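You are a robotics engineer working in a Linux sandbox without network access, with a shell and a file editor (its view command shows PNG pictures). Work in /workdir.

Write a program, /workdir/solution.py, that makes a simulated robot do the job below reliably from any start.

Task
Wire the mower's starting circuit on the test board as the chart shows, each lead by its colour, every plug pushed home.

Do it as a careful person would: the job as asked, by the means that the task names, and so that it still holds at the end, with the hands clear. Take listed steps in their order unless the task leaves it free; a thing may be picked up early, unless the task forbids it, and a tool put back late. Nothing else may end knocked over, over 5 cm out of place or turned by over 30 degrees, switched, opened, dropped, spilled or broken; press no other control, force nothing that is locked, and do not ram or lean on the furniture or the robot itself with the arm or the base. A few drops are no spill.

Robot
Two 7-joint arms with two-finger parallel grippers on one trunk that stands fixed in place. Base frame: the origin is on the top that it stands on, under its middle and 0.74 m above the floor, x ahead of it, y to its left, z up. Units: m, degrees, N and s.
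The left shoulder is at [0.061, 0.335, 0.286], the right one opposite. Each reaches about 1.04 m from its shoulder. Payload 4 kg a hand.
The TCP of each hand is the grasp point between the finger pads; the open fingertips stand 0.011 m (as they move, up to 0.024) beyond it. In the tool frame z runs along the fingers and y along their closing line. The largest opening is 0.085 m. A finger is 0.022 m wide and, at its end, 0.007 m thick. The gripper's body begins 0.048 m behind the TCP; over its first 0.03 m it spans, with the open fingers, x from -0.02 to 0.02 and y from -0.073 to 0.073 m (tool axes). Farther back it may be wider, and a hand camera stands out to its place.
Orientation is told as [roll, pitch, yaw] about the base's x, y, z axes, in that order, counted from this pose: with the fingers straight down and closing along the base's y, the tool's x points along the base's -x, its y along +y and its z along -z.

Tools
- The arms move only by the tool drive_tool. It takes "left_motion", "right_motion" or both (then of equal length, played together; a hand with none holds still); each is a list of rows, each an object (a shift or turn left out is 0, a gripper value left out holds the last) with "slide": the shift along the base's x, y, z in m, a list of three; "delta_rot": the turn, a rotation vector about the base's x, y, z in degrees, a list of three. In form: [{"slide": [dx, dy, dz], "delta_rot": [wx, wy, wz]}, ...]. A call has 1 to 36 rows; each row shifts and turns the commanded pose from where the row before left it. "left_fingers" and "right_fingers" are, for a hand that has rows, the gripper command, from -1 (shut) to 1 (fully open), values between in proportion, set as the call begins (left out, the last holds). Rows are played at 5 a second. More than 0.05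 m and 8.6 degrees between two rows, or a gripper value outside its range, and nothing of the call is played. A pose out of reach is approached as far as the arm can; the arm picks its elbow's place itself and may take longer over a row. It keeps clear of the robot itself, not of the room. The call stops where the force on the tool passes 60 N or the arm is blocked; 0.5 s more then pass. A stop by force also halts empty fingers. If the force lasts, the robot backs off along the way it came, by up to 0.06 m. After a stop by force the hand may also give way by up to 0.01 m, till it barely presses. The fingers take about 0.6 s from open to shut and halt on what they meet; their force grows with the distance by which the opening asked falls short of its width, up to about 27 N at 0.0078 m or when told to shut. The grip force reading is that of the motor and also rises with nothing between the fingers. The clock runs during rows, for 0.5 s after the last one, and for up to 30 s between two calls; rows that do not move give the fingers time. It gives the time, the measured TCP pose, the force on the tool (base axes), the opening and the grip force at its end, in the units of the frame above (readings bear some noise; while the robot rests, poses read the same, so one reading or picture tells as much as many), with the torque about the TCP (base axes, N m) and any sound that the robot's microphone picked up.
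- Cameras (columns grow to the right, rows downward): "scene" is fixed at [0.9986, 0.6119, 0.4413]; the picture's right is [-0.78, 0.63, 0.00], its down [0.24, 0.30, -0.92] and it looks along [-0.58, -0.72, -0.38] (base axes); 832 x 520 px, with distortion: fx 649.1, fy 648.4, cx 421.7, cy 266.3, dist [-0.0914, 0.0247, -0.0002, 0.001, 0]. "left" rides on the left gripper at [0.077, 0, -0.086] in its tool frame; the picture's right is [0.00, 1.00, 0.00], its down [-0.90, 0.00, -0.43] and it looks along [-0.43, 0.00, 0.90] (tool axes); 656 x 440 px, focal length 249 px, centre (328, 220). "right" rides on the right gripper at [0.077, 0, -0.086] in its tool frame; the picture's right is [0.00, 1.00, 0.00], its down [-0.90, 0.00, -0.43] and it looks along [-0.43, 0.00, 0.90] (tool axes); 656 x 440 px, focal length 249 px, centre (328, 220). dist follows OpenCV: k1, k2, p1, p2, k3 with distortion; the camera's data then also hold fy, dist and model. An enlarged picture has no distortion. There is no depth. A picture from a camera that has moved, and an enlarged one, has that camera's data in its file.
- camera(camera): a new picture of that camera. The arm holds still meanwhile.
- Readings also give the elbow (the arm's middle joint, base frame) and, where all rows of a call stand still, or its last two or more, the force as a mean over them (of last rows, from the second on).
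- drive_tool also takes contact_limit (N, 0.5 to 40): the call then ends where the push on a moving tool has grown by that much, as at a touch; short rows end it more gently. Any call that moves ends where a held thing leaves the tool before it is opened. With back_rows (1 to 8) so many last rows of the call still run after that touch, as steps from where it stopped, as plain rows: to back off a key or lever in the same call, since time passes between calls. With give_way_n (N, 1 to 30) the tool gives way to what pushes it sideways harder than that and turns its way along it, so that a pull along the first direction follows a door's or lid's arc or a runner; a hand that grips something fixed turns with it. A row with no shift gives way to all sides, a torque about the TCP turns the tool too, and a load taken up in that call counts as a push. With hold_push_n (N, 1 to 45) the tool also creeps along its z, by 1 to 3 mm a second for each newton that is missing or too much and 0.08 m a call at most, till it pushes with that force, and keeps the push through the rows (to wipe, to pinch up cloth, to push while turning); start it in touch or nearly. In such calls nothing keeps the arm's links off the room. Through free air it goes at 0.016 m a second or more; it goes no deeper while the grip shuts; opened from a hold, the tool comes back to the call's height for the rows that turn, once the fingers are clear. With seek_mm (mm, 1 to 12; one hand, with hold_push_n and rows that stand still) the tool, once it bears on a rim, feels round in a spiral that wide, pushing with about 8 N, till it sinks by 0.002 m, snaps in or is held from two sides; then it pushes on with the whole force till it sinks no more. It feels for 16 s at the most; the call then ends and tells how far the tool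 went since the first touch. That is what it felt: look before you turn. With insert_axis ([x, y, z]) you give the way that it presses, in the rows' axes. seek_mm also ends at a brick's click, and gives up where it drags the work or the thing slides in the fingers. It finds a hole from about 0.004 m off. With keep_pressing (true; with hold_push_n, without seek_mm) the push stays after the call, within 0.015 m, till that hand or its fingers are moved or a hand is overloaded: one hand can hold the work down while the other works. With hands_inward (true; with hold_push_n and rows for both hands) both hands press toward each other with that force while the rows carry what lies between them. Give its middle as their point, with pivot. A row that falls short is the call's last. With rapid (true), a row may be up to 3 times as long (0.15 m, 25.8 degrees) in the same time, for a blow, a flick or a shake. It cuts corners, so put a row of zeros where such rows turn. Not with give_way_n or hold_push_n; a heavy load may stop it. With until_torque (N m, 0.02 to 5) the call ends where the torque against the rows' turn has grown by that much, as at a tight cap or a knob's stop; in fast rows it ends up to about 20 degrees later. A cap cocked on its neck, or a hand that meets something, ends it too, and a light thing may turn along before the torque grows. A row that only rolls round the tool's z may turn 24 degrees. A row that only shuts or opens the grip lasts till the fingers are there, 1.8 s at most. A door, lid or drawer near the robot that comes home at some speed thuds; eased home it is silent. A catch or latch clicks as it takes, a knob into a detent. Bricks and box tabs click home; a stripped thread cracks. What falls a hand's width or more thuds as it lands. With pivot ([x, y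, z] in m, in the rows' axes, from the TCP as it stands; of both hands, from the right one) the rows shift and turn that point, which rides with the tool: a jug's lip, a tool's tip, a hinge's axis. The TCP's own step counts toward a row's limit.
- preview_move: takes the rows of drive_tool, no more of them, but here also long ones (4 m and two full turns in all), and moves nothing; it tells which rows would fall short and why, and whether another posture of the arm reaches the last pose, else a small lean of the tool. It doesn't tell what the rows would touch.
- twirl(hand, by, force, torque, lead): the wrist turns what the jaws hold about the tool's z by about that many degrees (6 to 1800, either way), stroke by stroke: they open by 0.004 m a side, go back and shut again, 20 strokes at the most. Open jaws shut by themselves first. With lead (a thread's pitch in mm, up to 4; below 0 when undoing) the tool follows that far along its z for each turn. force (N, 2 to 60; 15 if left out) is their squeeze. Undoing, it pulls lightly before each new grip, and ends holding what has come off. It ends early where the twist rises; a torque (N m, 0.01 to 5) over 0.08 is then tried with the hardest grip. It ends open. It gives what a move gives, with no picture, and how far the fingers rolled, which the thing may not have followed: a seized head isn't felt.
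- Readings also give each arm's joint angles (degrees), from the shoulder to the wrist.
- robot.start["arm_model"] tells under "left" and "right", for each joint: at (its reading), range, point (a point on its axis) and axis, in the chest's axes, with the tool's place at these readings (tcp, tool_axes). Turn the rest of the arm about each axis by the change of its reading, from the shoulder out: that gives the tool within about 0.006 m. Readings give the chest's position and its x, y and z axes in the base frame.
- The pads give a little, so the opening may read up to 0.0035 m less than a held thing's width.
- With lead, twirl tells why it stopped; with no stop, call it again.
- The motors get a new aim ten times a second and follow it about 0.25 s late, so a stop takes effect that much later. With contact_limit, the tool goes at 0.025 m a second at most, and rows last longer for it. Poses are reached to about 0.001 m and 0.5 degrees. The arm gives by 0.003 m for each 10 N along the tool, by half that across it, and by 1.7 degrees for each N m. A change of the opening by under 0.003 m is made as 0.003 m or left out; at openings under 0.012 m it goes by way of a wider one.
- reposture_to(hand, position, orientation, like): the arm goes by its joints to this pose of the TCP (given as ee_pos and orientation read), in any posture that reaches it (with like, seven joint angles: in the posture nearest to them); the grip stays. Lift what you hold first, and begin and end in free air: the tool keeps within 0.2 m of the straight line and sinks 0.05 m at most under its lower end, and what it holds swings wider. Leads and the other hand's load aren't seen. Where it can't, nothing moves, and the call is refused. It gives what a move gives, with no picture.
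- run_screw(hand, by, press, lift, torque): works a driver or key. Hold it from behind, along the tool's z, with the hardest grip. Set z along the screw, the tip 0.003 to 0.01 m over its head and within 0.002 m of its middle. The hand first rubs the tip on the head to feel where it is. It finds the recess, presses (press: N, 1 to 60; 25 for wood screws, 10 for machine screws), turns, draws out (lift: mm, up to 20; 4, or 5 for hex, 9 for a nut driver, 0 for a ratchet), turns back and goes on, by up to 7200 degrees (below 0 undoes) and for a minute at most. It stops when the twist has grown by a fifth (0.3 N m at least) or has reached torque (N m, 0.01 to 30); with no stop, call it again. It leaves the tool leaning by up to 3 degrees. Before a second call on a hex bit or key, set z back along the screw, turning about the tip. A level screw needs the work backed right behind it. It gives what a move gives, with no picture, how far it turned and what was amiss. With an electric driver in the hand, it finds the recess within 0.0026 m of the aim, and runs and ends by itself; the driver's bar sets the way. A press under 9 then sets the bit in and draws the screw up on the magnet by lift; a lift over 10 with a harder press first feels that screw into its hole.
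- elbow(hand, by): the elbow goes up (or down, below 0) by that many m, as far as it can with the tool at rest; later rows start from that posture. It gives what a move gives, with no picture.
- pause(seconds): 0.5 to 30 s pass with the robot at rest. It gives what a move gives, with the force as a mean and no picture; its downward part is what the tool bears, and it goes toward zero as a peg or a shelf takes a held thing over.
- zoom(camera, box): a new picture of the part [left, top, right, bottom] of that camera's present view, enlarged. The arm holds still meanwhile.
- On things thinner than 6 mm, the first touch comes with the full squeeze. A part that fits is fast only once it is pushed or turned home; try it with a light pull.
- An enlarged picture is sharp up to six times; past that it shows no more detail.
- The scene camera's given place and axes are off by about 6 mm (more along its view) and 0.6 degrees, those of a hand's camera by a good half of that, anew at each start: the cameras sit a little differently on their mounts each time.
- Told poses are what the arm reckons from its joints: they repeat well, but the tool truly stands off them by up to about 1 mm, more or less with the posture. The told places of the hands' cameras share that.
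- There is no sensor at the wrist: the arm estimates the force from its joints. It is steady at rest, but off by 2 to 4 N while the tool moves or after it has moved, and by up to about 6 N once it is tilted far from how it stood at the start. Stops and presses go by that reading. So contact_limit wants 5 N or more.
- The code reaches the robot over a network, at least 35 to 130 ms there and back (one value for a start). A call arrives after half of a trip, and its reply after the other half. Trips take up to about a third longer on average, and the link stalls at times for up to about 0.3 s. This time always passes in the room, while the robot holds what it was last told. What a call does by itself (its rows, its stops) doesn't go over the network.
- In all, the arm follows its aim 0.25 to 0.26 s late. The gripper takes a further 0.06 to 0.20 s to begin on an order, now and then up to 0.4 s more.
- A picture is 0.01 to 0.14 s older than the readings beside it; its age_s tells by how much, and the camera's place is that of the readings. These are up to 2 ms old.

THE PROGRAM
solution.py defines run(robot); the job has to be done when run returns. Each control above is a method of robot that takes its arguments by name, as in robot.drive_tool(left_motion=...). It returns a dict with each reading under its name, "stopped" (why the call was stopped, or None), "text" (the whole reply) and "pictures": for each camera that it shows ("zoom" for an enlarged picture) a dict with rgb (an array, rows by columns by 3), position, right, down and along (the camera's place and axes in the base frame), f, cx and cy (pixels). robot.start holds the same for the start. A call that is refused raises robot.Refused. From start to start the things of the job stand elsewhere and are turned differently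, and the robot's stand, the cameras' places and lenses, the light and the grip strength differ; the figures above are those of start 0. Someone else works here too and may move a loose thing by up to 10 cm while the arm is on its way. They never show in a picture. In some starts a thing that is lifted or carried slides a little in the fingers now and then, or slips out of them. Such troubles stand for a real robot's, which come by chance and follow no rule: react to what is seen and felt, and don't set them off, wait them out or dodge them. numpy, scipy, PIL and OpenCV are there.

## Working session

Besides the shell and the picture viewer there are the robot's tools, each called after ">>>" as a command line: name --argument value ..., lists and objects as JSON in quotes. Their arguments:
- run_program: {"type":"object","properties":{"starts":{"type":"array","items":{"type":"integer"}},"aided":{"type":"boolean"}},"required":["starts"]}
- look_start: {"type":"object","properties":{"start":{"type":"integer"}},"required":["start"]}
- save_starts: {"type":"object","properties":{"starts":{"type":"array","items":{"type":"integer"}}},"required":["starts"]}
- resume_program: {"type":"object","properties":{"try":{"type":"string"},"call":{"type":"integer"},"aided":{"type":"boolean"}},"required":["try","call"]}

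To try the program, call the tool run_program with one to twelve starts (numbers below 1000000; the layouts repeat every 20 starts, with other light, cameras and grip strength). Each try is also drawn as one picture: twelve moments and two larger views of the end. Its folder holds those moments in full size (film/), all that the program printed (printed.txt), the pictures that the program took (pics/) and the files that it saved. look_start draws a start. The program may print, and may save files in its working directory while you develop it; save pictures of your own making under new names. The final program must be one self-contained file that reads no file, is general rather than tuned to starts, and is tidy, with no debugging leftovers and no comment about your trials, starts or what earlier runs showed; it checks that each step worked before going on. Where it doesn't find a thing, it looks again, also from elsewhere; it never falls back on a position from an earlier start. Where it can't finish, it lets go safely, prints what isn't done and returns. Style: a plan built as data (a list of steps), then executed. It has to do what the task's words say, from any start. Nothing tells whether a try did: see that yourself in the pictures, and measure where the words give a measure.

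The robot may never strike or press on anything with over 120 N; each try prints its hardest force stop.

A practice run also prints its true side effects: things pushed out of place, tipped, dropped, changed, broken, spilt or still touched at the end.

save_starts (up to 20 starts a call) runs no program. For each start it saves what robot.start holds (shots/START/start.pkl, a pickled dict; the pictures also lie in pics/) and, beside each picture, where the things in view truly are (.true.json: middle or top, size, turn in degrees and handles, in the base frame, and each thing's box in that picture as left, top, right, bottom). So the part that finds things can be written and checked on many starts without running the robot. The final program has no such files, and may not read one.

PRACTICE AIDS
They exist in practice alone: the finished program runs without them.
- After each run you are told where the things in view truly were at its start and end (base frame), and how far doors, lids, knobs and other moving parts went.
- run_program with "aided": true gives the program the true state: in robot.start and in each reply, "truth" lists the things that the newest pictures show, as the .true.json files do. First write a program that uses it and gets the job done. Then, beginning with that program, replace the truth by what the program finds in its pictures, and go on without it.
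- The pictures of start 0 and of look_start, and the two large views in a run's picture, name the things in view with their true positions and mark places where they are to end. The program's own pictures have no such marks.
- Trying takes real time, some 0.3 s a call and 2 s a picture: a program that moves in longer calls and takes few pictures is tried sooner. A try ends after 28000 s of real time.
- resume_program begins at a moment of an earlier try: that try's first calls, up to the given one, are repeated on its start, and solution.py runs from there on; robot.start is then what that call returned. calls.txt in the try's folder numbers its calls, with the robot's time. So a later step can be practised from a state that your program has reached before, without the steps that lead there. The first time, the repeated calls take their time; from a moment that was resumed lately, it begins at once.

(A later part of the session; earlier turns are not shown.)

```bash
cd /workdir; cat src/f_job.py src/g_run.py
```

```text
# ---------------------------------------------------------------------------------------------
# The job
# ---------------------------------------------------------------------------------------------

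AREAS = [  # where plugs are sought, as corners in the board's frame: left, right, middle, far left, far right
    ((-0.2, 0.17), (0.25, 0.52)), ((-0.2, -0.52), (0.25, -0.17)), ((-0.2, -0.2), (0.25, 0.2)),
    ((-0.2, 0.5), (0.25, 0.74)), ((-0.2, -0.74), (0.25, -0.5))]
SURE = 0.62  # the least score of a plug in an enlarged picture


def distinct(plugs, least):
    """Of the plugs with at least this score, the best one at each place, the surest first."""
    kept = []
    for plug in sorted(plugs, key=lambda plug: -plug.score):
        if plug.score > least and all(np.linalg.norm(plug.middle - better.middle) > 0.01 for better in kept):
            kept.append(plug)
    return kept


class Job:
    """The steps of the job and what they have found out."""

    def __init__(self, robot):
        self.rig = Rig(robot)
        self.room = self.rig.room
        self.stations = []  # what the hands' cameras saw of the labels
        self.wiring = {}  # colour: its two sockets
        self.table = None
        self.sightings = {colour: [] for colour in COLOURS}  # where each lead's loose plugs were last seen
        self.failures = dict.fromkeys(COLOURS, 0)
        self.proud = set()  # the sockets whose plugs may not be home
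        self.blocked = set()  # the sockets where something has kept a plug from going home

    def raise_hands(self):
        for hand in HANDS:
            self.rig.shift(hand, UP * max(0.0, 0.34 - self.rig.pose(hand)[0][2]), step=0.03, opening=OPEN)

    def find_board(self):
        """Guesses from the scene camera where the board is and makes sure of it from above."""
        rig = self.rig
        for attempt in range(2):
            scene = View(rig.call("camera", camera="scene")["pictures"]["scene"])
            for _, guess in guess_board(scene):
                place = placed(guess, grid([-0.13, 0.13], [-0.25, 0.25], [0.05]))
                try:
                    hand = rig.look_at(place, 0.42)
                except Trouble:
                    continue
                board, score = match_board(rig.picture(hand, place, 0.08), guess)
                note("board", guess, board, score)
                if score > 0.5:
                    self.room.board = board
                    return
            for hand in HANDS:
                rig.park(hand)
        raise Trouble("the board wasn't found")

    def study_chart(self):
        """Finds the chart behind the board and reads which sockets each lead joins."""
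        rig, room, seen, rotations = self.rig, self.room, {}, []
        near = np.r_[placed(room.board, [-0.2, 0, 0])[:2], room.board[2]]
        for attempt in range(7):
            places = grid([-0.3, 0, 0.3], [0, 0.15, 0.3])
            if seen:
                unread = [place for name, place in CHART_TERMINALS.items() if name not in seen]
                places = np.r_[places * [0.6, 1], np.resize(unread or places, (27, 2)) + np.tile(span(0.02, 0.02), 9)[:, None]]
            facing = spin(2, near[2]) @ spin(1, 45 * DEG) @ UP
            hand = rig.look_at(placed(near, on_chart(*places.T)), 0.5, toward=facing, unlike=rotations[-2:] if attempt > 1 else [])
            rotations.append(rig.pose(hand)[1])
            chart, score = find_chart(rig.picture(hand), near, (0.12, 0.25), 20 * DEG, 0.005)
            note("chart", near, chart, score)
            if score < 0.35 and not seen:
                continue
            near = chart if score > 0.35 else near
            view = rig.picture(hand, placed(near, on_chart(*grid([-0.21, 0.21], [0, 0.3]).T)), 0.02)
            near = find_chart(view, near, (0.018, 0.03), 4 * DEG, 0.002)[0]
            seen.update(read_chart(view, near))
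            room.chart = near if seen else None
            wiring = {colour: [name for name in seen if seen[name] == colour] for colour in COLOURS}
            note(room.chart, len(seen))
            if all(len(sockets) == 2 for sockets in wiring.values()):
                self.wiring = wiring
                return
        raise Trouble("the chart couldn't be read")

    def calibrate_camera(self, hand):
        """Measures the sockets' labels from several sides, which gives the board's pose and the camera's mount."""
        rig, room, rotations = self.rig, self.room, []
        halves = [[name for name in SOCKETS if SOCKETS[name][1] * side > 0] for side in (1, -1)]
        own = placed(room.board, [SOCKETS[name] for name in halves[HANDS.index(hand)]])
        for side in np.radians([0, 90, 180, 270, 45, 225, 315]):
            rig.look_at(own, 0.23, [hand], unit(heading(side) + 1.7 * UP), rotations[-2:])
            rotations.append(rig.pose(hand)[1])
            pictures = []
            for names in halves:
                labels = placed(room.board, label_edges(names)[0])
                if rig.lens_shows(hand, labels).mean() > 0.6:
                    view = rig.picture(hand, labels, 0.02)
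                    board, score = match_near(view, room.board, names)
                    note("labels", hand, score, board - room.board)
                    if score > 0.5:
                        pictures.append((view, measure_labels(view, board)))
            if pictures:
                self.stations.append((hand, pictures))
            if sum(name == hand for name, _ in self.stations) >= 4:
                board, mounts, _ = calibrate(room.board, rig.mounts, self.stations)
                self.stations = [(name, [(view, measure_labels(view, board, 0.001)) for view, _ in pictures])
                                 for name, pictures in self.stations]
                room.board, rig.mounts, miss = calibrate(board, mounts, self.stations)
                note("calibrated", room.board, rig.mounts, miss)
                if miss < 0.5:
                    return
        raise Trouble(f"the {hand} camera couldn't be calibrated")

    # ---- finding a lead ----

    def search(self, low, high, colours, toward=UP):
        """Looks at the table between two corners in the board's frame and gives the plugs there, by colour."""
        rig, room, spotted = self.rig, self.room, {colour: [] for colour in colours}
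        place = placed(room.board, grid(*np.linspace(low, high, 4).T, [0.0]))
        hand = rig.look_at(place[room.tall_things(place, "left") > 0], 0.38, toward=toward)
        view = rig.picture(hand)
        steep = np.linalg.norm((self.table.points - view.eye)[..., :2], axis=-1) < 1.3 * view.eye[2]
        self.table.update(view, room.in_sight(view, hand, self.table.points) & steep)
        counts = np.ceil(np.subtract(high, low) / 0.25)
        size = np.subtract(high, low) / counts
        for corner in low + size * grid(*map(np.arange, counts)):
            points = raster(room.board, corner - 0.04, corner + size + 0.04, 0.001)
            view = rig.picture(hand, points[::20, ::20].reshape(-1, 3), 0.015)
            allowed = np.zeros(points.shape[:2], bool)
            inner = points[35:-35, 35:-35]
            allowed[35:-35, 35:-35] = room.in_sight(view, hand, inner) & (inner[..., 2] < 0.02)
            for colour in colours:
                spotted[colour] += spot_plugs(view, colour, points, allowed, 4)
        return {colour: distinct([self.confirm(hand, colour, plug) for plug in distinct(plugs, 0.52)[:4]], SURE)
                for colour, plugs in spotted.items()}

    def confirm(self, hand, colour, plug):
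        """The plug that was spotted, as an enlarged picture shows it."""
        view = self.rig.picture(hand, plug.middle, 0.05)
        spotted = spot_near(view, colour, self.room.board, plug.middle, 0.008, 1)[0]
        fitted = fit_plug([view], colour, spotted, spin(2, bearing(spotted.axis)), (0.002, 0.001, 0.0005, 0.08, 0.04))
        dev_found(self, colour, plug, spotted, fitted)
        return fitted._replace(score=spotted.score if fitted.score > 0.2 else 0.0)

    def survey_table(self):
        """Maps the table on both sides of the board and notes where the leads lie."""
        self.table = Table(self.room.board)
        for low, high in AREAS[:2]:
            for colour, plugs in self.search(low, high, COLOURS).items():
                self.sightings[colour] = distinct(self.sightings[colour] + plugs, SURE)[:2]

    def locate(self, colour, attempt):
        """The lead's loose plugs, as far as they are found: sought where they were last seen and then all round."""
        anchors, areas, plugs = [self.room.socket(name) for name in self.seated(colour)], list(AREAS), []
        centres = anchors + [plug.middle for plug in self.sightings[colour]]
        if centres:
            centre = relative(self.room.board, np.array(centres))[:, :2].mean(0)
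            areas = [area for area in areas if box_distance(centre, *area) < (0.25 if anchors else 1)]
            areas.sort(key=lambda area: box_distance(centre, *area))
        if self.sightings[colour]:
            seen = relative(self.room.board, np.array(centres[len(anchors):]))[:, :2].mean(0)
            areas.insert(0, (seen - 0.12, seen + 0.12))
        for low, high in areas:
            toward = unit(UP + 0.5 * min(attempt, 1) * heading(self.room.board[2] + 2.2 * (attempt - 1)))
            try:
                plugs = distinct(plugs + self.search(low, high, [colour], toward)[colour], SURE)
            except Trouble:
                continue
            ends = anchors or [plug.middle for plug in plugs[:1]]
            plugs = [plug for plug in plugs if np.linalg.norm(plug.middle - ends[0]) < self.length(colour)]
            plugs = plugs[:2 - len(anchors)]
            if len(plugs + anchors) == 2:
                break
        if not plugs:
            raise Stuck("no loose plug of it was found")
        self.sightings[colour] = plugs
        return plugs

    # ---- wiring ----

    def seated(self, colour):
        return [name for name in self.wiring[colour] if name in self.room.plugged]

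    def length(self, colour):
        return np.linalg.norm(np.subtract(*[SOCKETS[name] for name in self.wiring[colour]])) + LEAD_SPARE

    def planner(self, colour, partner):
        return Planner(self.rig, self.table, colour, self.length(colour), partner, min(0.6 * self.failures[colour], 2.5))

    def partner_of(self, colour, socket):
        """The state of the lead's plug in its other socket, if it is there."""
        return next((upright(self.room.socket(name)) for name in self.seated(colour) if name != socket), None)

    @contextmanager
    def grasp(self, move, colour):
        """A hand's work on a plug, which ends with the plug set down and the hand clear, come what may."""
        if move.hand is None:
            raise Stuck("no way was found to handle its plug")
        note("move", move.hand, round(move.cost, 1), dev_state(move.states[GRIPPED]), dev_state(move.states[-1]))
        grasp = Grasp(self.rig, move, colour)
        try:
            yield grasp
        finally:
            grasp.let_go()

    def wire(self, colour):
        """Puts both plugs of this lead home in their sockets. Where a plug stays out of reach, it lays the lead out anew."""
        stuck = 0
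        for _ in range(12):
            dev_checkpoint(self)
            try:
                if self.proud & set(self.wiring[colour]):
                    self.mend(colour, (self.proud & set(self.wiring[colour])).pop())
                elif len(self.seated(colour)) == 2:
                    return
                elif stuck >= 2:
                    stuck = 0
                    self.lay_out(colour)
                else:
                    self.advance(colour, self.locate(colour, self.failures[colour]))
                    stuck = 0
            except Trouble as trouble:
                print(f"{colour} lead: {trouble}")
                note("TROUBLE", trouble)
                self.failures[colour] += 1
                stuck += isinstance(trouble, Stuck)
        raise Trouble("it took too many attempts")

    def tasks(self, colour, plugs):
        """What could be done next: a plug's state, its socket, its planner and the cost of what that leaves to do."""
        free = [name for name in self.wiring[colour] if name not in self.room.plugged]
        if len(free) == 1:
            return [(state_of(plugs[0]), free[0], self.planner(colour, self.partner_of(colour, free[0])), 0.0)]
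        tasks = []
        for plug, mate in zip(plugs, plugs[::-1]):
            for socket, last in (free, free[::-1]):
                later = self.planner(colour, upright(self.room.socket(socket)))
                rest = later.trailing(state_of(mate))
                dragged = np.linalg.norm(rest[:3] - mate.middle)
                gap = box_distance(relative(self.room.board, rest[:3]), *BOARD_BOXES[0][:2])
                cost = min(later.ease(rest, last), 5) + 15 * dragged + 12 * crowding(max(gap - 0.02, 0), 0.05)
                planner = self.planner(colour, None if mate is plug else state_of(mate))
                tasks.append((state_of(plug), socket, planner, cost + planner.chance(1)[0]))
        return sorted(tasks, key=lambda task: task[3])

    def advance(self, colour, plugs):
        """Puts one more plug of the lead into its socket, or lays it where that can be done."""
        least, move, socket = np.inf, NO_MOVE, None
        tasks = self.tasks(colour, plugs)
        for direct, toll, floor in ((True, 0.0, 1.0), (False, 1.0, 4.5)):
            for state, name, planner, later in tasks:
                if later + floor < least:
                    option = planner.to_socket(state, name) if direct else planner.to_spot(state, name)
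                    note("   option", name, direct, round(later, 1), round(option.cost, 1), option.hand)
                    if option.cost + later + toll < least:
                        least, move, socket = option.cost + later + toll, option, name if direct else None
        with self.grasp(move, colour) as grasp:
            grasp.take()
            grasp.carry()
            if socket is None:
                self.lay_down(grasp)
            else:
                self.seat(grasp, socket, grasp.insert(socket, socket in self.blocked))
        dev_seated(self, grasp, socket)

    def lay_down(self, grasp):
        end = grasp.move.states[-1]
        grasp.lower(end)
        self.sightings[grasp.colour] = [Plug(1, end[:3] - back * heading(end[3]), heading(end[3])) for back in (0, 0.1)]

    def seat(self, grasp, socket, hole):
        """Pushes home the plug that the hand is at, and notes how it then stands."""
        self.room.plugged.add(socket)
        self.proud.add(socket)
        outcome = grasp.push_home(hole)
        if outcome != "home":
            raise Trouble(f"its plug in {socket} is {outcome}")
        self.proud.remove(socket)

    def mend(self, colour, socket):
        """Pushes again, from a better side, a plug that may not be home. If that doesn't do, it draws the plug out."""
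        self.room.plugged.discard(socket)
        move, outcome = self.planner(colour, self.partner_of(colour, socket)).to_standing(socket), "proud"
        try:
            with self.grasp(move, colour) as grasp:
                grasp.reach()
                outcome = grasp.push_home(self.room.socket(socket))
            if outcome == "proud":
                self.blocked.add(socket)
                self.draw_out(colour, socket)
                outcome = "gone"
        finally:
            if outcome != "gone":
                self.room.plugged.add(socket)
            if outcome != "proud":
                self.proud.discard(socket)

    def draw_out(self, colour, socket):
        """Pulls the plug out of this socket and lays it on the table, with the whole lead if that is loose."""
        state, planner = upright(self.room.socket(socket)), self.planner(colour, self.partner_of(colour, socket))
        self.room.plugged.discard(socket)
        move = planner.to_spot(state, socket) if planner.anchored else planner.lay_out(state, self.wiring[colour])
        try:
            with self.grasp(move, colour) as grasp:
                grasp.take()
                grasp.carry()
                self.lay_down(grasp)
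        except Trouble:
            self.room.plugged.add(socket)
            self.proud.add(socket)
            raise

    def lay_out(self, colour):
        """Lifts the whole lead by a plug that can be reached and lays it out on bare table."""
        for socket in self.seated(colour):
            return self.draw_out(colour, socket)
        plugs, planner = self.locate(colour, self.failures[colour]), self.planner(colour, None)
        with self.grasp(best_move(planner.lay_out(state_of(plug), self.wiring[colour]) for plug in plugs), colour) as grasp:
            grasp.take()
            grasp.carry()
            self.lay_down(grasp)

    def inspect(self):
        """Looks at every plug from the front, and doubts those that no picture shows home."""
        rig, room = self.rig, self.room
        doubted = {name: colour for colour in COLOURS for name in self.wiring[colour]}
        for side in np.radians([0, 40, -40]):
            homes = {name: Plug(0, room.socket(name) + UP * PLUG_FACE, -UP) for name in doubted}
            toward = unit(heading(room.board[2] + side) + 0.7 * UP)
            hand = rig.look_at(np.array([home.middle for home in homes.values()]), 0.33, toward=toward)
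            for name, home in homes.items():
                view = rig.picture(hand, plug_ends(home), 0.02)
                plug = fit_plug([view], doubted[name], home, np.eye(3)[:, [2, 0, 1]], (0.003, 0.0007, 0.0007, 0.02, 0.02))
                dev_inspect(self, view, name, doubted[name], home, plug)

    def park(self):
        for hand in HANDS:
            self.rig.park(hand)


PLAN = [
    ("raise the hands", Job.raise_hands),
    ("find the board", Job.find_board),
    ("read the chart", Job.study_chart),
    ("calibrate the left camera", Job.calibrate_camera, "left"),
    ("calibrate the right camera", Job.calibrate_camera, "right"),
    ("survey the table", Job.survey_table),
    *[(f"wire the {colour} lead", Job.wire, colour) for colour in COLOURS],
    ("inspect the plugs", Job.inspect),
    ("park the hands", Job.park),
]


def run(robot):
    job = Job(robot)
    for what, step, *arguments in PLAN:
        step(job, *arguments)
```

```bash
cd /workdir; cat src/e_plan.py src/z_dev.py
```

```text
# ---------------------------------------------------------------------------------------------
# Planning how to handle a plug. A state is seven numbers: the held plug's middle, its yaw, its
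# pitch (pin down) and the grip: the hand's lean over the cord, and its roll, which is 0 with the
# camera toward the pin and pi with the camera toward the cord. A way is a row of states.
# ---------------------------------------------------------------------------------------------

UPRIGHT_GRIPS = np.radians([(41, 0), (48, 0), (15, 180), (23, 180), (30, 180), (37, 180)])  # these reach a socket
LYING_GRIPS = np.r_[UPRIGHT_GRIPS, np.radians([(-25, 0), (0, 0), (25, 0), (-40, 180), (-20, 180), (0, 180)])]
PRESSING_GRIPS = np.radians([(60, 180), (45, 180), (30, 180), (20, 180), (60, 0), (45, 0)])
HOVER = 0.012  # the pin's height over a socket while the camera lines it up
GRIPPED = 3  # a move's first states lead up to the plug; at this one it is gripped, at the next one lifted
Move = namedtuple("Move", "cost hand states joints")
NO_MOVE = Move(np.inf, None, None, None)


def plug_frames(states):
    return spin(2, states[..., 3]) @ spin(1, states[..., 4])


def tool_poses(states):
    """The tool's positions and rotations. The pads' lowest corners reach just past the plug's axis."""
    frame, lean = plug_frames(states), states[..., 5]
    rotation = frame @ spin(1, -lean) @ DOWNWARD @ spin(2, states[..., 6])
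    ahead = np.sign(lean) * (0.009 - PAD_HALF * np.cos(lean))
    height = PAD_HALF * np.abs(np.sin(lean)) + 0.001 - PLUG_RADIUS
    tip = states[..., :3] + ahead[..., None] * frame[..., 0] + height[..., None] * frame[..., 2]
    return tip - rotation @ FINGERTIP, rotation


def state_of(plug):
    return np.r_[plug.middle, bearing(plug.axis), -np.arcsin(plug.axis[2]), 0, 0]


def upright(hole):
    return np.r_[hole + UP * PLUG_FACE, 0, np.pi / 2, 0, 0]


def stands_up(state):
    return state[4] > 60 * DEG


def moved(states, by):
    return states + np.concatenate([by, np.zeros(np.shape(by)[:-1] + (4,))], -1)


def raised(states, height):
    return moved(states, height * UP)


def tail(states):
    """Where the cord can begin to bend."""
    return states[..., :3] - 0.05 * plug_frames(states)[..., 0]


def carry(starts, ends, hanging):
    """Ways from each start to each end, turning either way where the turn is wide. They pass at several heights;
    with hanging, so high that the lead hangs free and then comes to lie behind the plug.
    Gives the ways and, for each, which start and end it joins."""
    rises = [0.0] if hanging else [0.01, 0.05, 0.1]
    pairs = grid(np.arange(len(starts)), np.arange(len(ends)), np.arange(len(rises)), [0, 1])
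    first, last = starts[pairs[:, 0]], ends[pairs[:, 1]].copy()
    turn = wrap(last[:, 3] - first[:, 3])
    turn -= 2 * np.pi * np.sign(turn) * pairs[:, 3]
    last[:, 3] = first[:, 3] + turn
    t = np.linspace(0, 1, 10 if hanging else 8)
    ways = first[:, None] + t[:, None] * (last - first)[:, None]
    if hanging:
        share = np.array([0, 0, 0, 0.1, 0.5, 0.9, 1, 1, 1, 1])
        behind = np.array([0, 0, 0, 0, 0.07, 0.14, 0.14, 0.1, 0.04, 0])[:, None] * heading(last[:, None, 3])[..., :2]
        ways[:, 1:-1, 2] = [0.2, 0.32, 0.44, 0.48, 0.44, 0.32, 0.22, 0.12]
    else:
        share, behind = np.clip(1.3 * t - 0.15, 0, 1), 0
        level = np.maximum(first[:, 2], last[:, 2]) + np.take(rises, pairs[:, 2])
        ways[:, 1:-1, 2] = level[:, None]
        ways[:, 1, 2] = np.minimum(level, first[:, 2] + 0.09)
    ways[..., :2] = first[:, None, :2] + share[:, None] * (last - first)[:, None, :2] - behind
    kept = (pairs[:, 3] == 0) | ((np.abs(turn) > np.pi) & (np.abs(turn) < 240 * DEG))
    return ways[kept], pairs[kept, 0], pairs[kept, 1]


def best_move(moves):
    return min([NO_MOVE, *moves], key=lambda move: move.cost)


class Planner:
    """Plans the moves of one plug of a lead, given the state of its other plug, if that is known.
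    whim is how much chance has a say, so that a move that failed isn't simply made again."""

    def __init__(self, rig, table, colour, length, partner, whim):
        self.rig, self.room, self.table, self.colour = rig, rig.room, table, colour
        self.length, self.partner, self.whim = length, partner, whim
        self.anchored = partner is not None and stands_up(partner)

    def chance(self, count):
        return self.rig.random.uniform(0, self.whim, count)

    def shortfall(self, states):
        """By how much the cord is too short to reach to these states without pulling."""
        if self.partner is None:
            return np.full(states.shape[:-1], -1.0)
        return np.linalg.norm(tail(states) - tail(self.partner), axis=-1) + 0.11 - self.length

    def trailing(self, state):
        """Where a plug that lies in this state may be expected once its partner is in its socket."""
        away = (state - self.partner)[:3] * [1, 1, 0]
        reach = np.sqrt((self.length - 0.085) ** 2 - (self.partner[2] + 0.04) ** 2) - 0.03
        middle = self.partner[:2] + unit(away)[:2] * min(np.linalg.norm(away), reach)
        return np.r_[middle, PLUG_RADIUS, bearing(2 * unit(away) + heading(state[3])), 0, 0, 0]

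    def rate(self, hand, ways, cost=0.0, start=None):
        """The ways' costs with the hand's, the arm's and the cord's share, and the joint angles along them."""
        shortfall = self.shortfall(ways).max(1)
        cost = cost + (2 * crowding(0.02 - shortfall, 0.05) if self.anchored else 8 * np.maximum(shortfall, 0))
        position, rotation = tool_poses(ways)
        feasible = np.isfinite(cost)
        nearness = self.room.hand_cost(hand, position[feasible], rotation[feasible], hand_balls(OPEN))
        cost[feasible] += nearness.max(1) + nearness.mean(1)
        return self.rig.rate(hand, position, rotation, cost, start, 0.03)

    def approach(self, states):
        """Ways up to a plug: to one that stands, along the fingers; to one that lies, by two places that give
        the camera a clear sight of it, then over it and down."""
        if stands_up(states[0]):
            back = np.array([0.06, 0.055, 0.03, 0])[:, None] * tool_poses(states)[1][:, None, :, 2]
            return moved(states[:, None], np.outer([0.06, 0.01, 0, 0], UP) - back)
        aside = heading(states[:, 3] + np.pi / 2)
        aside *= 0.035 * np.sign((aside[:, :2] * (states[:, :2] - self.room.board[:2])).sum(1))[:, None]
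        over = moved(states, 0.065 * UP - 0.0175 * (1 + np.cos(states[:, 6:])) * heading(states[:, 3]))
        return np.stack([moved(over, aside), over, raised(states, 0.04), states], 1)

    def carry_cost(self, ways):
        """The cost of twisting the cord and of passing close over the board."""
        inner = ways[:, 1:-1]
        ends = inner[..., None, :3] + np.outer([0, PLUG_TIP], [1, 0, 0]) @ transposed(plug_frames(inner))
        clearance = self.room.low_things(ends).min((1, 2)) - PLUG_RADIUS
        return 0.15 * (ways[:, -1, 3] - ways[:, 0, 3]) ** 2 + 2 * crowding(clearance - 0.005, 0.03)

    def grips(self, hand, state, grips, count, seating=False):
        """The best few states of the hand at the plug in this state, their own costs and their whole costs.
        With seating, the hand brings the plug there; else it comes to take it."""
        turns = np.arange(24) * 15 * DEG if stands_up(state) else span(14 * DEG, 7 * DEG)
        turn = np.tile(turns, len(grips))
        states = np.c_[state[:5] + np.outer(turn, np.eye(5)[3]), np.repeat(grips, len(turns), 0)]
        costs = self.chance(len(states))
        if not stands_up(state):
            costs += 8 * turn ** 2 + 0.3 * np.abs(states[:, 5])
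        elif self.partner is not None:  # the cord should leave away from the hand
            costs += 0.8 * np.maximum(np.cos(turn - bearing(self.partner[:3] - state[:3])) + 0.2, 0) ** 2
        ways = np.stack([raised(states, 0.05), states], 1) if seating else self.approach(states)
        totals = self.rate(hand, ways, costs)[0]
        best = cheapest(totals, count)
        return states[best], costs[best], totals[best]

    def seats(self, hand, socket, grip, count):
        return self.grips(hand, upright(self.room.socket(socket)), [grip], count, seating=True)

    def best_way(self, hand, starts, ends, drop, cost=0.0, hanging=False):
        """The best move that takes the plug at one of the starts and brings it down by drop to one of the ends."""
        (starts, start_costs), (ends, end_costs) = starts[:2], ends[:2]
        if not len(starts) or not len(ends):
            return NO_MOVE
        ways, first, last = carry(raised(starts, 0.04), raised(ends, drop), hanging)
        costs = cost + start_costs[first] + end_costs[last] + self.carry_cost(ways)
        ways = np.concatenate([self.approach(starts[first]), ways, raised(ways[:, -1:], -drop)], 1)
        costs, joints = self.rate(hand, ways, costs, self.rig.joints(hand))
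        return Move(costs.min(), hand, ways[costs.argmin()], joints[costs.argmin()])

    def to_socket(self, state, socket):
        """The best move of the plug from this state straight into the socket."""
        moves, drop = [], PLUG_TIP - PLUG_FACE + HOVER + 0.015
        for hand in HANDS:
            for grip in UPRIGHT_GRIPS:
                starts = self.grips(hand, state, [grip], 2)
                if len(starts[0]):
                    cost = 3 * (grip[0] - 30 * DEG) ** 2  # a level hand pushes poorly
                    moves.append(self.best_way(hand, starts, self.seats(hand, socket, grip, 10), drop, cost))
        return best_move(moves)

    def to_standing(self, socket):
        """The best move of an empty hand up to the plug in this socket, for pushing it."""
        moves = []
        for hand in HANDS:
            states, costs, _ = self.grips(hand, upright(self.room.socket(socket)), PRESSING_GRIPS, 20)
            if len(states):
                ways = self.approach(states)
                costs, joints = self.rate(hand, ways, costs + 2 * (states[:, 5] - 55 * DEG) ** 2, self.rig.joints(hand))
                moves.append(Move(costs.min(), hand, ways[costs.argmin()], joints[costs.argmin()]))
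        return best_move(moves)

    def ease(self, state, socket):
        """A quick guess at the cost of the best move from this state straight into the socket."""
        costs = [np.inf]
        for hand in HANDS:
            for grip in UPRIGHT_GRIPS:
                start, end = self.grips(hand, state, [grip], 1)[2], self.seats(hand, socket, grip, 1)[2]
                costs += list(start + end) if len(start) and len(end) else []
        return min(costs)

    def onward(self, spots, socket):
        """For each spot, the cost of going on from there into the socket, also if the plug turns a little."""
        costs = np.full(len(spots), np.inf)
        for hand in HANDS:
            for grip in UPRIGHT_GRIPS:
                seat = self.seats(hand, socket, grip, 1)[2]
                if len(seat):
                    gripped = np.c_[spots[:, :5], np.tile(grip, (len(spots), 1))][:, None]
                    gripped = gripped + np.outer([-12 * DEG, 0, 12 * DEG], np.eye(7)[3])
                    costs = np.minimum(costs, self.rate(hand, gripped)[0] + seat)
        return costs

    def bare_spots(self, yaws):
        """States of the plug on bare table, with these yaws."""
        places = placed(self.room.board, grid(span(0.2, 0.02), span(0.6, 0.02), [PLUG_RADIUS]))
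        places = places[self.table.free_round(places, self.colour) > 0.02]
        return np.c_[np.repeat(places, len(yaws), 0), np.tile(grid(yaws, [0], [0], [0]), (len(places), 1))]

    def room_along(self, spots, distances):
        """How far the table is bare round the plug's line, at these distances ahead of it."""
        points = spots[:, None, :3] + np.array(distances)[:, None] * heading(spots[:, 3:4])
        return self.table.free_round(points, self.colour).min(1)

    def to_spot(self, state, socket):
        """The best move of the plug to a spot, with its cord at ease, from where it can go into the socket."""
        spots = self.bare_spots(span(45 * DEG, 15 * DEG))
        costs = 2 * spots[:, 3] ** 2 + 2 * np.linalg.norm(spots[:, :3] - state[:3], axis=1)
        spots[:, 3] += bearing(spots[:, :3] - (state if self.partner is None else self.partner)[:3])
        costs += 2 * crowding(self.room_along(spots, [-0.04, -0.015, 0.015]) - 0.012, 0.035)
        shortfall = self.shortfall(spots)
        costs += 10 * np.abs(shortfall + 0.02) + (crowding(0.005 - shortfall, 0.01) if self.anchored else 0)
        best = cheapest(costs, 1000)
        return self.lay(state, spots[best], costs[best] + self.onward(spots[best], socket))

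    def lay_out(self, state, sockets):
        """The best move that lifts the whole lead by this plug and lays it out on bare table."""
        spots = self.bare_spots(np.arange(24) * 15 * DEG)
        costs = 6 * crowding(self.room_along(spots, np.linspace(-0.24, 0.03, 10)) - 0.01, 0.07)
        best = cheapest(costs, 1500)
        spots, costs, onward = spots[best], costs[best], 8
        far_ends = spots[:, :3] - 0.18 * heading(spots[:, 3])
        for socket in sockets:
            distance = np.linalg.norm(far_ends - self.room.socket(socket), axis=1)
            onward = np.minimum(onward, 0.5 * self.onward(spots, socket) + 20 * np.maximum(distance - 0.22, 0))
        return self.lay(state, spots, costs + onward, hanging=True)

    def lay(self, state, spots, costs, hanging=False):
        """The best move of the plug from this state to one of the spots, which have these costs."""
        best, left, moves = [], costs + self.chance(len(costs)), []
        while len(best) < 40 and np.isfinite(left).any():  # the cheapest spots that differ from one another
            best.append(left.argmin())
            change = spots - spots[best[-1]]
            left[(np.linalg.norm(change[:, :2], axis=1) < 0.03) & (np.abs(wrap(change[:, 3])) < 25 * DEG)] = np.inf
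        for hand in HANDS if best else ():
            starts = self.grips(hand, state, UPRIGHT_GRIPS if stands_up(state) else LYING_GRIPS, 8)
            for start, cost in zip(*starts[:2]):
                ends = np.c_[spots[best, :5], np.tile(start[5:], (len(best), 1))]
                few = cheapest(self.rate(hand, ends[:, None], costs[best])[0], 8)
                moves.append(self.best_way(hand, (start[None], cost[None]), (ends[few], costs[best][few]), 0.04, 0, hanging))
        return best_move(moves)




# ======== development hooks ========
import pickle, os, time as _time, traceback
np.set_printoptions(precision=4, suppress=True, linewidth=250, legacy="1.25")
DEV = {"calls": 0, "log": [], "time": 0.0, "tag": "", "truth": {}, "found": []}


def _fmt(x):
    if isinstance(x, (float, np.floating)):
        return f"{x:.4g}"
    return str(x)


def note(*a):
    with open("notes.txt", "a") as f:
        f.write(f"[{DEV['calls']} t{DEV['time']:.0f}] " + " ".join(_fmt(x) for x in a) + "\n")


_call = Rig.call


def _logged(self, name, **arguments):
    DEV["calls"] += 1
    try:
        reply = _call(self, name, **arguments)
    except Trouble as e:
        note("REFUSED", name, str(e)[:300])
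        raise
    DEV["time"] = reply.get("time", DEV["time"])
    hand = arguments.get("hand") or arguments.get("camera") or ("left" if "left_motion" in arguments else "right")
    if reply.get("pictures"):
        DEV["truth"] = reply.get("truth") or []
        import inspect
        tag = "/".join(f.function for f in inspect.stack()[1:4] if f.function not in ("picture", "<listcomp>"))
        pic = list(reply["pictures"].values())[0]
        entry = dict(call=DEV["calls"], tag=tag, hand=hand, picture=pic, truth=reply.get("truth"), board=self.room.board,
                     mount=self.mounts.get(hand), pose=self.pose(hand) if hand != "scene" else None,
                     opening=self.opening(hand) if hand != "scene" else None, extra=DEV["tag"])
        entry["picture"] = {**pic, "rgb": cv2.imencode(".png", np.asarray(pic["rgb"]))[1]}
        with open("log.pkl", "ab") as f:
            pickle.dump(entry, f)
    else:
        with open("moves.txt", "a") as f:
            like = np.round(np.array(arguments["like"]) - reply[hand + "_joint angles"]) if "like" in arguments else ""
            extra = {k: v for k, v in reply.items() if not k.startswith(("left_", "right_", "chest")) and k not in ("text", "pictures", "truth", "time", "stopped")}
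            f.write(f"{DEV['calls']} t{DEV['time']} {name[:5]} {hand} {reply.get(hand+'_ee_pos')} {reply.get(hand+'_orientation')} F{reply.get(hand+'_ft_force')} op {reply.get(hand+'_opening')} {reply.get(hand+'_finger_force')} q{reply.get(hand+'_joint angles')} {like} {reply['stopped'] or ''} {extra or ''}\n")
    return reply


Rig.call = _logged


def checkpoint(job, name):
    robot, job.rig.robot = job.rig.robot, None
    stations, job.stations = job.stations, []
    with open(f"state_{DEV['calls']}.pkl", "wb") as f:
        pickle.dump((name, _plain(job)), f)
    job.rig.robot, job.stations = robot, stations


def _plain(job):
    rig = dict(job.rig.__dict__)
    rig["told"] = {k: v for k, v in rig["told"].items() if k != "pictures"}
    rig["arms"] = {h: a.__dict__ for h, a in rig["arms"].items()}
    rig["room"] = rig["room"].__dict__
    d = {**{k: v for k, v in job.__dict__.items() if k not in ("rig", "room")}, "rig": rig}
    d["table"] = job.table and {**job.table.__dict__, "points": None}
    d["sightings"] = {c: [tuple(p) for p in v] for c, v in job.sightings.items()}
    return d


def revive(path, robot=None):
    name, d = pickle.load(open(path, "rb"))
    def make(cls, fields):
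        o = cls.__new__(cls); o.__dict__.update(fields); return o
    rig = make(Rig, d["rig"])
    rig.arms = {h: make(Arm, a) for h, a in rig.arms.items()}
    rig.room, rig.robot = make(Room, rig.room), robot
    if d.get("table"):
        table = Table(d["table"]["board"]); table.__dict__.update({k: v for k, v in d["table"].items() if v is not None}); d["table"] = table
    d["sightings"] = {c: [Plug(*p) for p in v] for c, v in (d.get("sightings") or {}).items()} if isinstance(d.get("sightings"), dict) else {}
    return name, make(Job, {**d, "rig": rig, "room": rig.room})


def run(robot):
    first = 0
    if "arm_model" in robot.start:
        job = Job(robot)
    else:
        path = open("/workdir/resume.txt").read().strip()
        first, job = revive(path, robot)
        DEV["calls"] = int(path.split("_")[-1][:-4])
    for i, (what, step, *arguments) in enumerate(PLAN):
        if i < first:
            continue
        DEV["step"] = i
        checkpoint(job, i)
        t = _time.time()
        note("==", what)
        try:
            step(job, *arguments)
        except Trouble as e:
            print("TROUBLE in", what, e); note("TROUBLE", e)
        except Exception:
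            print(traceback.format_exc()[-900:]); note(traceback.format_exc())
            break
        note("took", round(_time.time() - t), "s real")
    checkpoint(job, len(PLAN))
    print("plugged", len(job.room.plugged), "proud", job.proud, "failures", list(job.failures.values()))


def dev_checkpoint(job):
    checkpoint(job, DEV["step"])


def true_plugs(truth, colour):
    out = []
    for t in truth or []:
        if t["name"] == colour + " plug":
            tilt = t.get("tilt", 0) * DEG
            out.append((np.array(t["centre"]), heading(np.array((t["yaw"] - 90) * DEG)) * np.sin(tilt) + UP * np.cos(tilt), t))
    return out


def dev_compare(grasp, what, plug):
    T = true_plugs(DEV["truth"], grasp.colour)
    centre = plug.middle + 0.004 * plug.axis
    extra = ""
    if T:
        c, u, t = min(T, key=lambda t: np.linalg.norm(t[0] - centre))
        y = grasp.rig.pose(grasp.hand)[1][:, 1]
        frame = np.c_[plug.axis, y, np.cross(plug.axis, y)]
        extra = f"err(along,y,w) {np.round((centre - c) @ frame * 1000, 1)} tilt {np.degrees(np.arccos(abs(plug.axis[2]))):.1f} true tilt {t.get('tilt')} yaw {t['yaw']} z {c[2]}"
    note("  ", what, round(float(plug.score), 2), extra)


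def dev_found(job, colour, plug, spotted, fitted):
    T = true_plugs(DEV["truth"], colour)
    err = min([np.linalg.norm(t[0] - fitted.middle - 0.004 * fitted.axis) for t in T], default=1)
    note("   found", colour, "TRUE" if err < 0.01 else "FALSE", round(float(plug.score), 2), round(float(spotted.score), 2), round(float(fitted.score), 2),
         np.round(relative(job.room.board, fitted.middle), 3).tolist(), round(float(bearing(fitted.axis)) / DEG), round(1000 * err, 1))


def dev_height(job, name, colour):
    home = job.room.socket(name) + UP * 0.011
    T = [t[0] - home for t in true_plugs(DEV["truth"], colour)]
    return np.round(1000 * min(T, key=np.linalg.norm)) if T else None


def dev_seated(job, grasp, socket):
    if socket and DEV["truth"]:
        job.rig.picture(grasp.hand)
        note("SEATED", socket, dev_height(job, socket, grasp.colour))


def dev_inspect(job, view, name, colour, home, plug):
    note("inspect", name, round(float(plug.score), 2), np.round(1000 * (plug.middle - home.middle), 1), "socket", round(float(find_socket(view, job.room.socket(name))[1]), 2),
         "true", dev_height(job, name, colour))


def dev_state(s):
    return np.r_[np.round(s[:3], 3), np.round(s[3:] / DEG)].tolist()
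```

```bash
cd /workdir; cat src/b_vision2.py w/held2.py
```

```text
# ---- the table and the plugs -----------------------------------------------------------------

Plug = namedtuple("Plug", "score middle axis")  # the axis points to the pin


def likeness(rgb, colour):
    """How much each pixel looks like a lead of this colour; only differences between pixels mean anything."""
    red, green, blue = np.moveaxis(np.log(rgb + 8), -1, 0)
    return {"red": red - np.maximum(green, blue), "yellow": np.minimum(red, green) - blue,
            "blue": blue - np.maximum(red, green - 0.4), "black": -np.maximum(red, np.maximum(green, blue))}[colour]


def raster(board, low, high, step):
    """Points where a plug's axis would lie, on the table or the board, between two corners in the
    board's frame; rows go along x, columns along y."""
    xs, ys = np.arange(low[0], high[0], step), np.arange(low[1], high[1], step)
    points = grid(xs, ys, [PLUG_RADIUS])
    for least, greatest, _ in BOARD_BOXES:
        points[box_distance(points[:, :2], least[:2], greatest[:2]) < 0, 2] = greatest[2] + PLUG_RADIUS
    return placed(board, points).reshape(len(xs), len(ys), 3)


def plug_evidence(image):
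    """For a plug lying at each pixel with its pin down the rows: how well all its parts show, up to 1. A pixel is
    a millimetre; the layers are log red, green and blue, the likeness to the plug's colour and its lead over others."""
    def at(layer, along, aside=0):
        return np.roll(layer, (-along, -aside), (0, 1))

    def mean(layer, first, last, width=1):
        return at(cv2.blur(layer, (width, last - first + 1)), (first + last + 1) // 2)

    def best(layer, width, length=1):
        return cv2.dilate(layer, np.ones((length, width)))

    def sides(layer, aside):
        return (at(layer, 0, aside) + at(layer, 0, -aside)) / 2

    def some(amount, scale):
        return np.tanh(np.maximum(amount, 0) / scale)

    def ridge(layer, aside):
        return layer - np.maximum(at(layer, 0, aside), at(layer, 0, -aside))

    def step(along, aside):
        return some(np.sqrt(sum((at(layer, along, aside) - at(layer, -along, -aside)) ** 2 for layer in image[:3])), 0.5)

    red, own, purity = image[0], image[3], image[4]
    metal = some(np.maximum(ridge(red, 3), 0.5 * ridge(-red, 3)), 0.25)
    cord, edge = some(ridge(own, 5), 0.2), step(0, 1)
    flank, body = best(mean(edge, -10, 13), 3), mean(own, -10, 13, 3)
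    parts = [  # weight, evidence
        (4, mean(metal, 18, 26)),  # the pin
        (2, some(mean(own, 10, 14) - mean(own, 18, 23), 0.5)),
        (3, 1 - mean(best(metal, 3), 33, 39)),  # nothing beyond its tip
        (6, 1 - sides(mean(edge, 20, 30), 6)),  # nothing beside it
        (5, at(best(mean(step(1, 0), 0, 0, 11), 1, 3), 15)),  # the body's face
        (2, some(mean(best(own, 7), 11, 14) - sides(mean(own, 18, 22, 3), 5), 0.3)),
        (4, np.sqrt(at(flank, 0, 6) * at(flank, 0, -6))),  # its flanks
        (2, some(best(body, 9) - sides(body, 11), 0.4)),  # its colour
        (5, some(mean(purity, -10, 13, 7) - 0.3, 0.4)),
        (4, best(mean(cord, -30, -22), 5)),  # the cord
        (4, mean(best(cord, 13), -44, -32))]
    return np.exp(sum(weight * np.log(0.1 + 0.9 * evidence) for weight, evidence in parts) / 20)


def spot_plugs(view, colour, points, allowed, count):
    """Plugs that seem to lie at the allowed points of a millimetre raster, the best first."""
    rgb = blurred(view.sample(blurred(view.rgb, max(0.3, 0.0004 * view.scale(points.mean((0, 1))))), view.project(points)), 0.5)
    foreign = np.max([likeness(rgb, name) for name in COLOURS if name not in (colour, "black")], 0)
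    own = likeness(rgb, colour)
    layers = [*np.moveaxis(np.log(rgb + 12), -1, 0), own, 1.5 - 2 * foreign if colour == "black" else own - foreign]
    size, side = rgb.shape[1::-1], int(np.hypot(*rgb.shape[:2]))
    scores, yaws = np.zeros(rgb.shape[:2], np.float32), np.zeros(rgb.shape[:2])
    for yaw in range(0, 360, 6):
        turn = cv2.getRotationMatrix2D(np.divide(size, 2), -yaw, 1)
        turn[:, 2] += np.subtract(side, size) / 2
        image = [cv2.warpAffine(layer, turn, (side, side), borderMode=cv2.BORDER_REPLICATE) for layer in layers]
        score = cv2.warpAffine(plug_evidence(image), turn, size, flags=cv2.INTER_LINEAR | cv2.WARP_INVERSE_MAP)
        yaws[score > scores], scores = yaw * DEG, np.maximum(score, scores)
    rows = np.dstack([points, yaws + bearing(points[1, 0] - points[0, 0]), scores * (allowed & view.shows(points))]).reshape(-1, 5)
    return [Plug(row[4], row[:3], heading(row[3])) for row in best_apart(rows, rows[:, 4], count, 0.011)]


def plug_outline(slant):
    """Points on the outline of a plug whose axis makes an angle of this cosine with the line of sight, as rows:
    along the axis, aside, toward the eye, the outward normal's share along and aside, and whether it is coloured."""
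    rows = [(along, PLUG_RADIUS, 0, 0, 1, 1) for along in (-0.0105, -0.0088, -0.0055, -0.0025, *np.arange(0.001, 0.0145, 0.0019))]
    rows += [(along, 0.004 + (along + 0.013) * 0.156, 0, 0, 1, 1) for along in (-0.0145, -0.0162, -0.018, -0.0198)]
    rows += [(along, 0.0017, 0, 0, 1, 0) for along in (0.0175, 0.0195, 0.0215, 0.0235, 0.0255)]
    for end, along, radius, angles in ((1, PLUG_FACE, 0.0059, (25, 42, 55, 66)), (-1, -0.0123, 0.0057, (20, 33))):
        for angle in np.radians(angles):
            rows.append((along, radius * np.cos(angle), end * np.sign(slant) * radius * np.sin(angle),
                         end * np.sin(angle), abs(slant) * np.cos(angle), 1))
    rows += [(PLUG_TIP - 0.0003, 0.0004, 0.0006 * np.sign(slant), 1, 0, 0)]
    rows = np.array(rows)
    lengthwise = np.sqrt(1 - slant ** 2)  # what lies before or behind the body doesn't stand out
    seen_at, bulge = rows[:, 0] * lengthwise, abs(slant) * np.sqrt(np.maximum(PLUG_RADIUS ** 2 - rows[:, 1] ** 2, 0))
    rows = rows[(rows[:, 1] > 0.0041) | (rows[:, 3] != 0) | (seen_at > PLUG_FACE * lengthwise + bulge + 0.0005)
                | (seen_at < -0.012 * lengthwise - bulge)]
    return np.concatenate([rows, rows * [1, -1, 1, 1, -1, 1]]).T


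class PlugImage:
    """Tells how plugs of one colour, in poses near the expected one, fit the edges in a picture."""

    def __init__(self, view, colour, expected):
        self.view, self.outline = view, plug_outline(unit(expected.middle - view.eye) @ expected.axis)
        self.scale = view.scale(expected.middle)
        self.image, self.blurs = np.dstack([np.log(view.rgb + 12), likeness(view.rgb, colour)]), {}

    def edges(self, middles, axes):
        """The pixels on the plugs' outlines and the outward normals there."""
        view, (along, aside, toward, ahead, outward, _) = self.view, self.outline[..., None]
        side = unit(np.cross(axes, middles - view.eye))[:, None]
        points = middles[:, None] + along * axes[:, None] + aside * side + toward * np.cross(axes[:, None], side)
        pixels = view.project(points)
        sideways = unit(view.project(points + 1e-3 * side) - pixels)
        forward = unit(view.project(points + 1e-3 * axes[:, None]) - pixels)
        return pixels, unit(ahead * forward + outward * sideways)

    def contrast(self, pixels, normals, reach):
        """How much the picture looks like the plug's edge at these pixels, across reach pixels to each side."""
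        if reach not in self.blurs:
            self.blurs[reach] = blurred(self.image, 0.6 * reach)
        inner, outer = (self.view.sample(self.blurs[reach], pixels + side * reach * normals) for side in (-1, 1))
        edge = np.linalg.norm((inner - outer)[..., :3], axis=-1) / np.sqrt(3)
        return np.where(self.outline[5], (inner - outer)[..., 3] + 0.3 * edge, 2 * edge) * self.view.inside(pixels, reach)

    def scores(self, middles, axes, probe):
        """Scores up to 1 from the contrast across the outlines, taken probe metres to each side."""
        contrast = self.contrast(*self.edges(middles, axes), round(max(probe * self.scale, 1.0), 1))
        return (contrast / (np.abs(contrast) + 0.35)).mean(-1)

    def trace(self, middle, axis):
        """Where the edges near this plug's outline lie exactly: pixels, normals and how far to trust each."""
        pixels, normals = (part[0] for part in self.edges(middle[None], axis[None]))
        offsets = np.linspace(-1, 1, 41)[:, None] * max(2.5, 0.0005 * self.scale)
        contrast = self.contrast(pixels + offsets[..., None] * normals, normals, 1.2)
        peak, height = contrast.argmax(0), contrast.max(0)
        weight = np.maximum(contrast - 0.6 * height, 0) * (np.abs(offsets - offsets[peak, 0]) < 2)
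        offset = (weight * offsets).sum(0) / (weight.sum(0) + 1e-9)
        trust = np.clip(height / 0.3 - 0.3, 0, 1) * (peak > 0) * (peak < 40)
        return pixels + offset[:, None] * normals, normals, trust


def fit_plug(views, colour, expected, frame, spread):
    """The plug near the expected one that fits the pictures best, with a score up to 1. spread tells how
    far it may be off: along the frame's three axes, and turned toward its second and third."""
    images, random = [PlugImage(view, colour, expected) for view in views], np.random.default_rng(0)
    mean, cover = np.zeros(5), np.eye(5)

    def plugs(x):
        x = np.atleast_2d(x) * spread
        return expected.middle + x[:, :3] @ frame.T, unit(expected.axis + x[:, 3:] @ frame[:, 1:].T)

    def sunk(x):
        """How many millimetres the plugs would reach into the table."""
        middles, axes = plugs(x)
        return 1000 * np.maximum(PLUG_RADIUS - 0.001 + 0.013 * np.abs(axes[:, 2]) - middles[:, 2], 0)

    def scores(x, probe):
        return np.mean([image.scores(*plugs(x), probe) for image in images], 0) - 0.005 * sunk(x) ** 2

    def residuals(x):
        misses = np.concatenate([((image.edges(*plugs(x))[0][0] - pixels) * normals).sum(-1) * trust / 0.8
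                                 for image, (pixels, normals, trust) in zip(images, traces)])
        return np.r_[x, sunk(x), misses / (1 + misses ** 2) ** 0.35]

    for probe in np.repeat([0.0012, 0.0005], 4):
        tries = random.multivariate_normal(mean, cover, 400)
        elite = tries[np.argsort(0.004 * (tries ** 2).sum(1) - scores(tries, probe))[:32]]
        mean, cover = elite.mean(0), 1.5 * np.cov(elite.T) + 0.1 * cover
    for _ in range(2):
        traces = [image.trace(*(part[0] for part in plugs(mean))) for image in images]
        mean = least_squares(residuals, mean, max_nfev=12).x
    return Plug(scores(mean, 0.0006)[0], *(part[0] for part in plugs(mean)))


def spot_near(view, colour, board, place, reach, count):
    """Plugs that seem to lie within reach of the place, the best first."""
    near = relative(board, place)[:2]
    points = raster(board, near - reach - 0.046, near + reach + 0.046, 0.001)
    return spot_plugs(view, colour, points, np.linalg.norm((points - place)[..., :2], axis=-1) < reach, count)


def plug_ends(plug):
    return plug.middle + np.outer([-0.022, PLUG_TIP], plug.axis)


class Table:
    """A map of where the table was last seen bare."""

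    CORNER, STEP = np.array([0.45, 0.75]), 0.003

    def __init__(self, board):
        self.board, self.points = board, raster(board, -self.CORNER, self.CORNER, self.STEP)
        self.points[..., 2] = 0
        self.bare = np.zeros(self.points.shape[:2], bool)
        self.leads = {colour: self.bare.copy() for colour in COLOURS}

    def update(self, view, seen):
        """Takes in a picture from above; seen tells at which of the map's points nothing stands in its way."""
        rgb = view.sample(blurred(view.rgb, 0.6), view.project(self.points))
        logs = np.log(rgb + 8)
        tint = logs[..., [0, 2]] - logs[..., 1:2]
        grey = seen & (np.abs(tint[..., 0] - tint[..., 1]) < 0.45)
        if grey.sum() < 500:
            return
        tint -= np.median(tint[grey], 0)
        rough = cv2.morphologyEx(logs[..., 1], cv2.MORPH_GRADIENT, np.ones((3, 3))) > 0.35
        plain = (np.abs(tint[..., 0] - tint[..., 1]) < 0.45) & (np.abs(tint) < 0.33).all(-1)
        self.bare[seen] = (plain & ~rough)[seen]
        for colour in COLOURS:
            thin = cv2.morphologyEx(likeness(rgb, colour), cv2.MORPH_TOPHAT, np.ones((7, 7))) > 0.3
            if colour == "black":
                thin &= np.abs(tint).max(-1) < 0.33
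            self.leads[colour][seen] = (distance_transform_edt(~thin) <= 2)[seen]

    def free_round(self, points, colour):
        """How far from each point the table is bare, but for the lead of this colour."""
        cells = (relative(self.board, points)[..., :2] + self.CORNER) / self.STEP
        free = self.bare | self.leads[colour]
        _, parts = cv2.connectedComponents(cv2.erode(free.astype(np.uint8), np.ones((3, 3))))
        beside_board = np.unique(parts[box_distance(relative(self.board, self.points), *BOARD_BOXES[0][:2]) < 0.06])
        distances = distance_transform_edt(free) * self.STEP * np.isin(parts, beside_board[beside_board > 0])
        return map_coordinates(distances, np.moveaxis(cells, -1, 0), order=1)


from held import *
PLUG_RINGS = np.array([  # circles round a plug's axis: how far along, radius, and how sure an edge is to show there
    (0.015, 0.0059, 2), (-0.001, 0.006, 0.7), (-0.004, 0.006, 0.7), (-0.007, 0.006, 0.7), (-0.012, 0.006, 1.5),
    (-0.013, 0.005, 1), (-0.013, 0.004, 1), (-0.021, 0.0027, 1), (-0.021, 0.002, 0.5),
    (0.003, 0.006, -1), (0.007, 0.006, -1), (0.011, 0.006, -1), (-0.0098, 0.006, -1), (-0.0157, 0.0036, -1), (-0.0183, 0.0031, -1)])

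def fit_held(view, colour, expected, side, pw=0.03):
    """The plug between the fingers, which close along side, as its rings show near the expected one; with a score."""
    image, random = np.dstack([np.log(view.rgb + 12), likeness(view.rgb, colour)]), np.random.default_rng(0)
    near = np.cross(expected.axis, side)
    near *= np.sign(near @ (view.eye - expected.middle))
    sight = unit(np.cross(side, np.cross(expected.middle - view.eye, side)))
    frame, arc = np.array([sight, np.cross(side, sight), side]), np.radians(np.linspace(-54, 54, 15))
    along, radius, weights = PLUG_RINGS.T[..., None]

    def plugs(x):
        cos, sin = np.cos(x[:, 3:]), np.sin(x[:, 3:])
        return expected.middle + x[:, :3] @ frame, cos * expected.axis + sin * near, cos * near - sin * expected.axis

    def scores(x, blur):
        slopes = [cv2.Sobel(blurred(image, blur), -1, *order, scale=blur / 6) for order in ((0, 1), (1, 0))]
        middles, axes, nears = (part[:, None, None] for part in plugs(x))
        pixels = view.project(middles + along[..., None] * axes + (radius * np.cos(arc))[..., None] * nears
                              + (radius * np.sin(arc))[..., None] * side)
        tangent = unit(np.gradient(pixels, axis=2))
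        slope = view.sample(slopes[0], pixels) * tangent[..., :1] - view.sample(slopes[1], pixels) * tangent[..., 1:]
        slope = slope.reshape(len(x), -1, 3, 5, 4).mean(3)
        edges = np.linalg.norm(slope[..., :3], axis=-1)
        fall = -slope[:, 0, :, 3] * np.sign(unit(view.project(expected.middle + 0.01 * expected.axis) - view.project(expected.middle)) @ [-tangent[0,0,7,1], tangent[0,0,7,0]])
        return (edges / (edges + 0.03) * weights).sum((1, 2)) / 15 + CW*(fall / (np.abs(fall) + 0.03)).mean(1)*(colour!='black')

    def merits(x, blur):
        return scores(x, blur) - pw * np.log1p((x / [0.0015, 0.0025, 0.0008, 6 * DEG]) ** 2).sum(1)

    tries = grid([0], span(0.006, 0.0002), [0], span(18 * DEG, 0.75 * DEG))
    scale = view.scale(expected.middle)
    finds = []
    for x in best_apart(tries[:, [1, 3, 0, 2]] * [1, 0.018, 1, 1], merits(tries, 0.00017 * scale), 6, 0.0007):
        x = np.array([0, x[0], 0, x[1] / 0.018])
        for size, blur in ((1, 0.00014), (0.6, 0.0001), (0.4, 0.00007), (0.2, 0.00007)):
            near_x = x + size * random.normal(size=(250, 4)) * [0.002, 0.0002, 0.0005, 0.8 * DEG] * (np.arange(250) > 0)[:, None]
            merit = merits(near_x, max(0.7, blur * scale))
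            x = near_x[merit.argmax()]
        finds.append((merit.max(), *x))
    score, *x = max(finds)
    return Plug(score, *(part[0] for part in plugs(np.array([x]))[:2]))
CW=0.3
if __name__=='__main__':
    rnd=np.random.default_rng(int(sys.argv[1])); out=[]; t0=time.time()
    big=len(sys.argv)>2
    for k,e in list(enumerate(H))[int(sys.argv[1])%2::2]:
        if e['grip'][0]<10: continue
        e=pic(e); v=viewof(e); pos,R=e['pose']; side=R[:,1]
        u=unit(e['cands'].mean(0)); m=e['c']-0.004*u; m=m-side*((m-pos)@side)
        w=np.cross(side,u); th=rnd.normal()*(5 if big else 3)*DEG
        ex=Plug(0,m+rnd.normal()*0.001*w+(rnd.uniform(-.005,.005) if big else rnd.normal()*0.001)*u,u*np.cos(th)+w*np.sin(th))
        p=fit_held(v,e['colour'],ex,side)
        errs=[((p.middle+0.029*p.axis-e['c']-0.025*cu), np.cross(cu,p.axis)@side/DEG,cu) for cu in e['cands']]
        tip,da,cu=min(errs,key=lambda x:abs(x[1]))
        out.append((k,np.array([tip@cu,tip@np.cross(side,cu),tip@side])*1000,da,p,ex,(u@v.axes[2]),e['colour']))
    pickle.dump(out,open(f'held_{sys.argv[1]}.pkl','wb')); print((time.time()-t0)/len(out))
```

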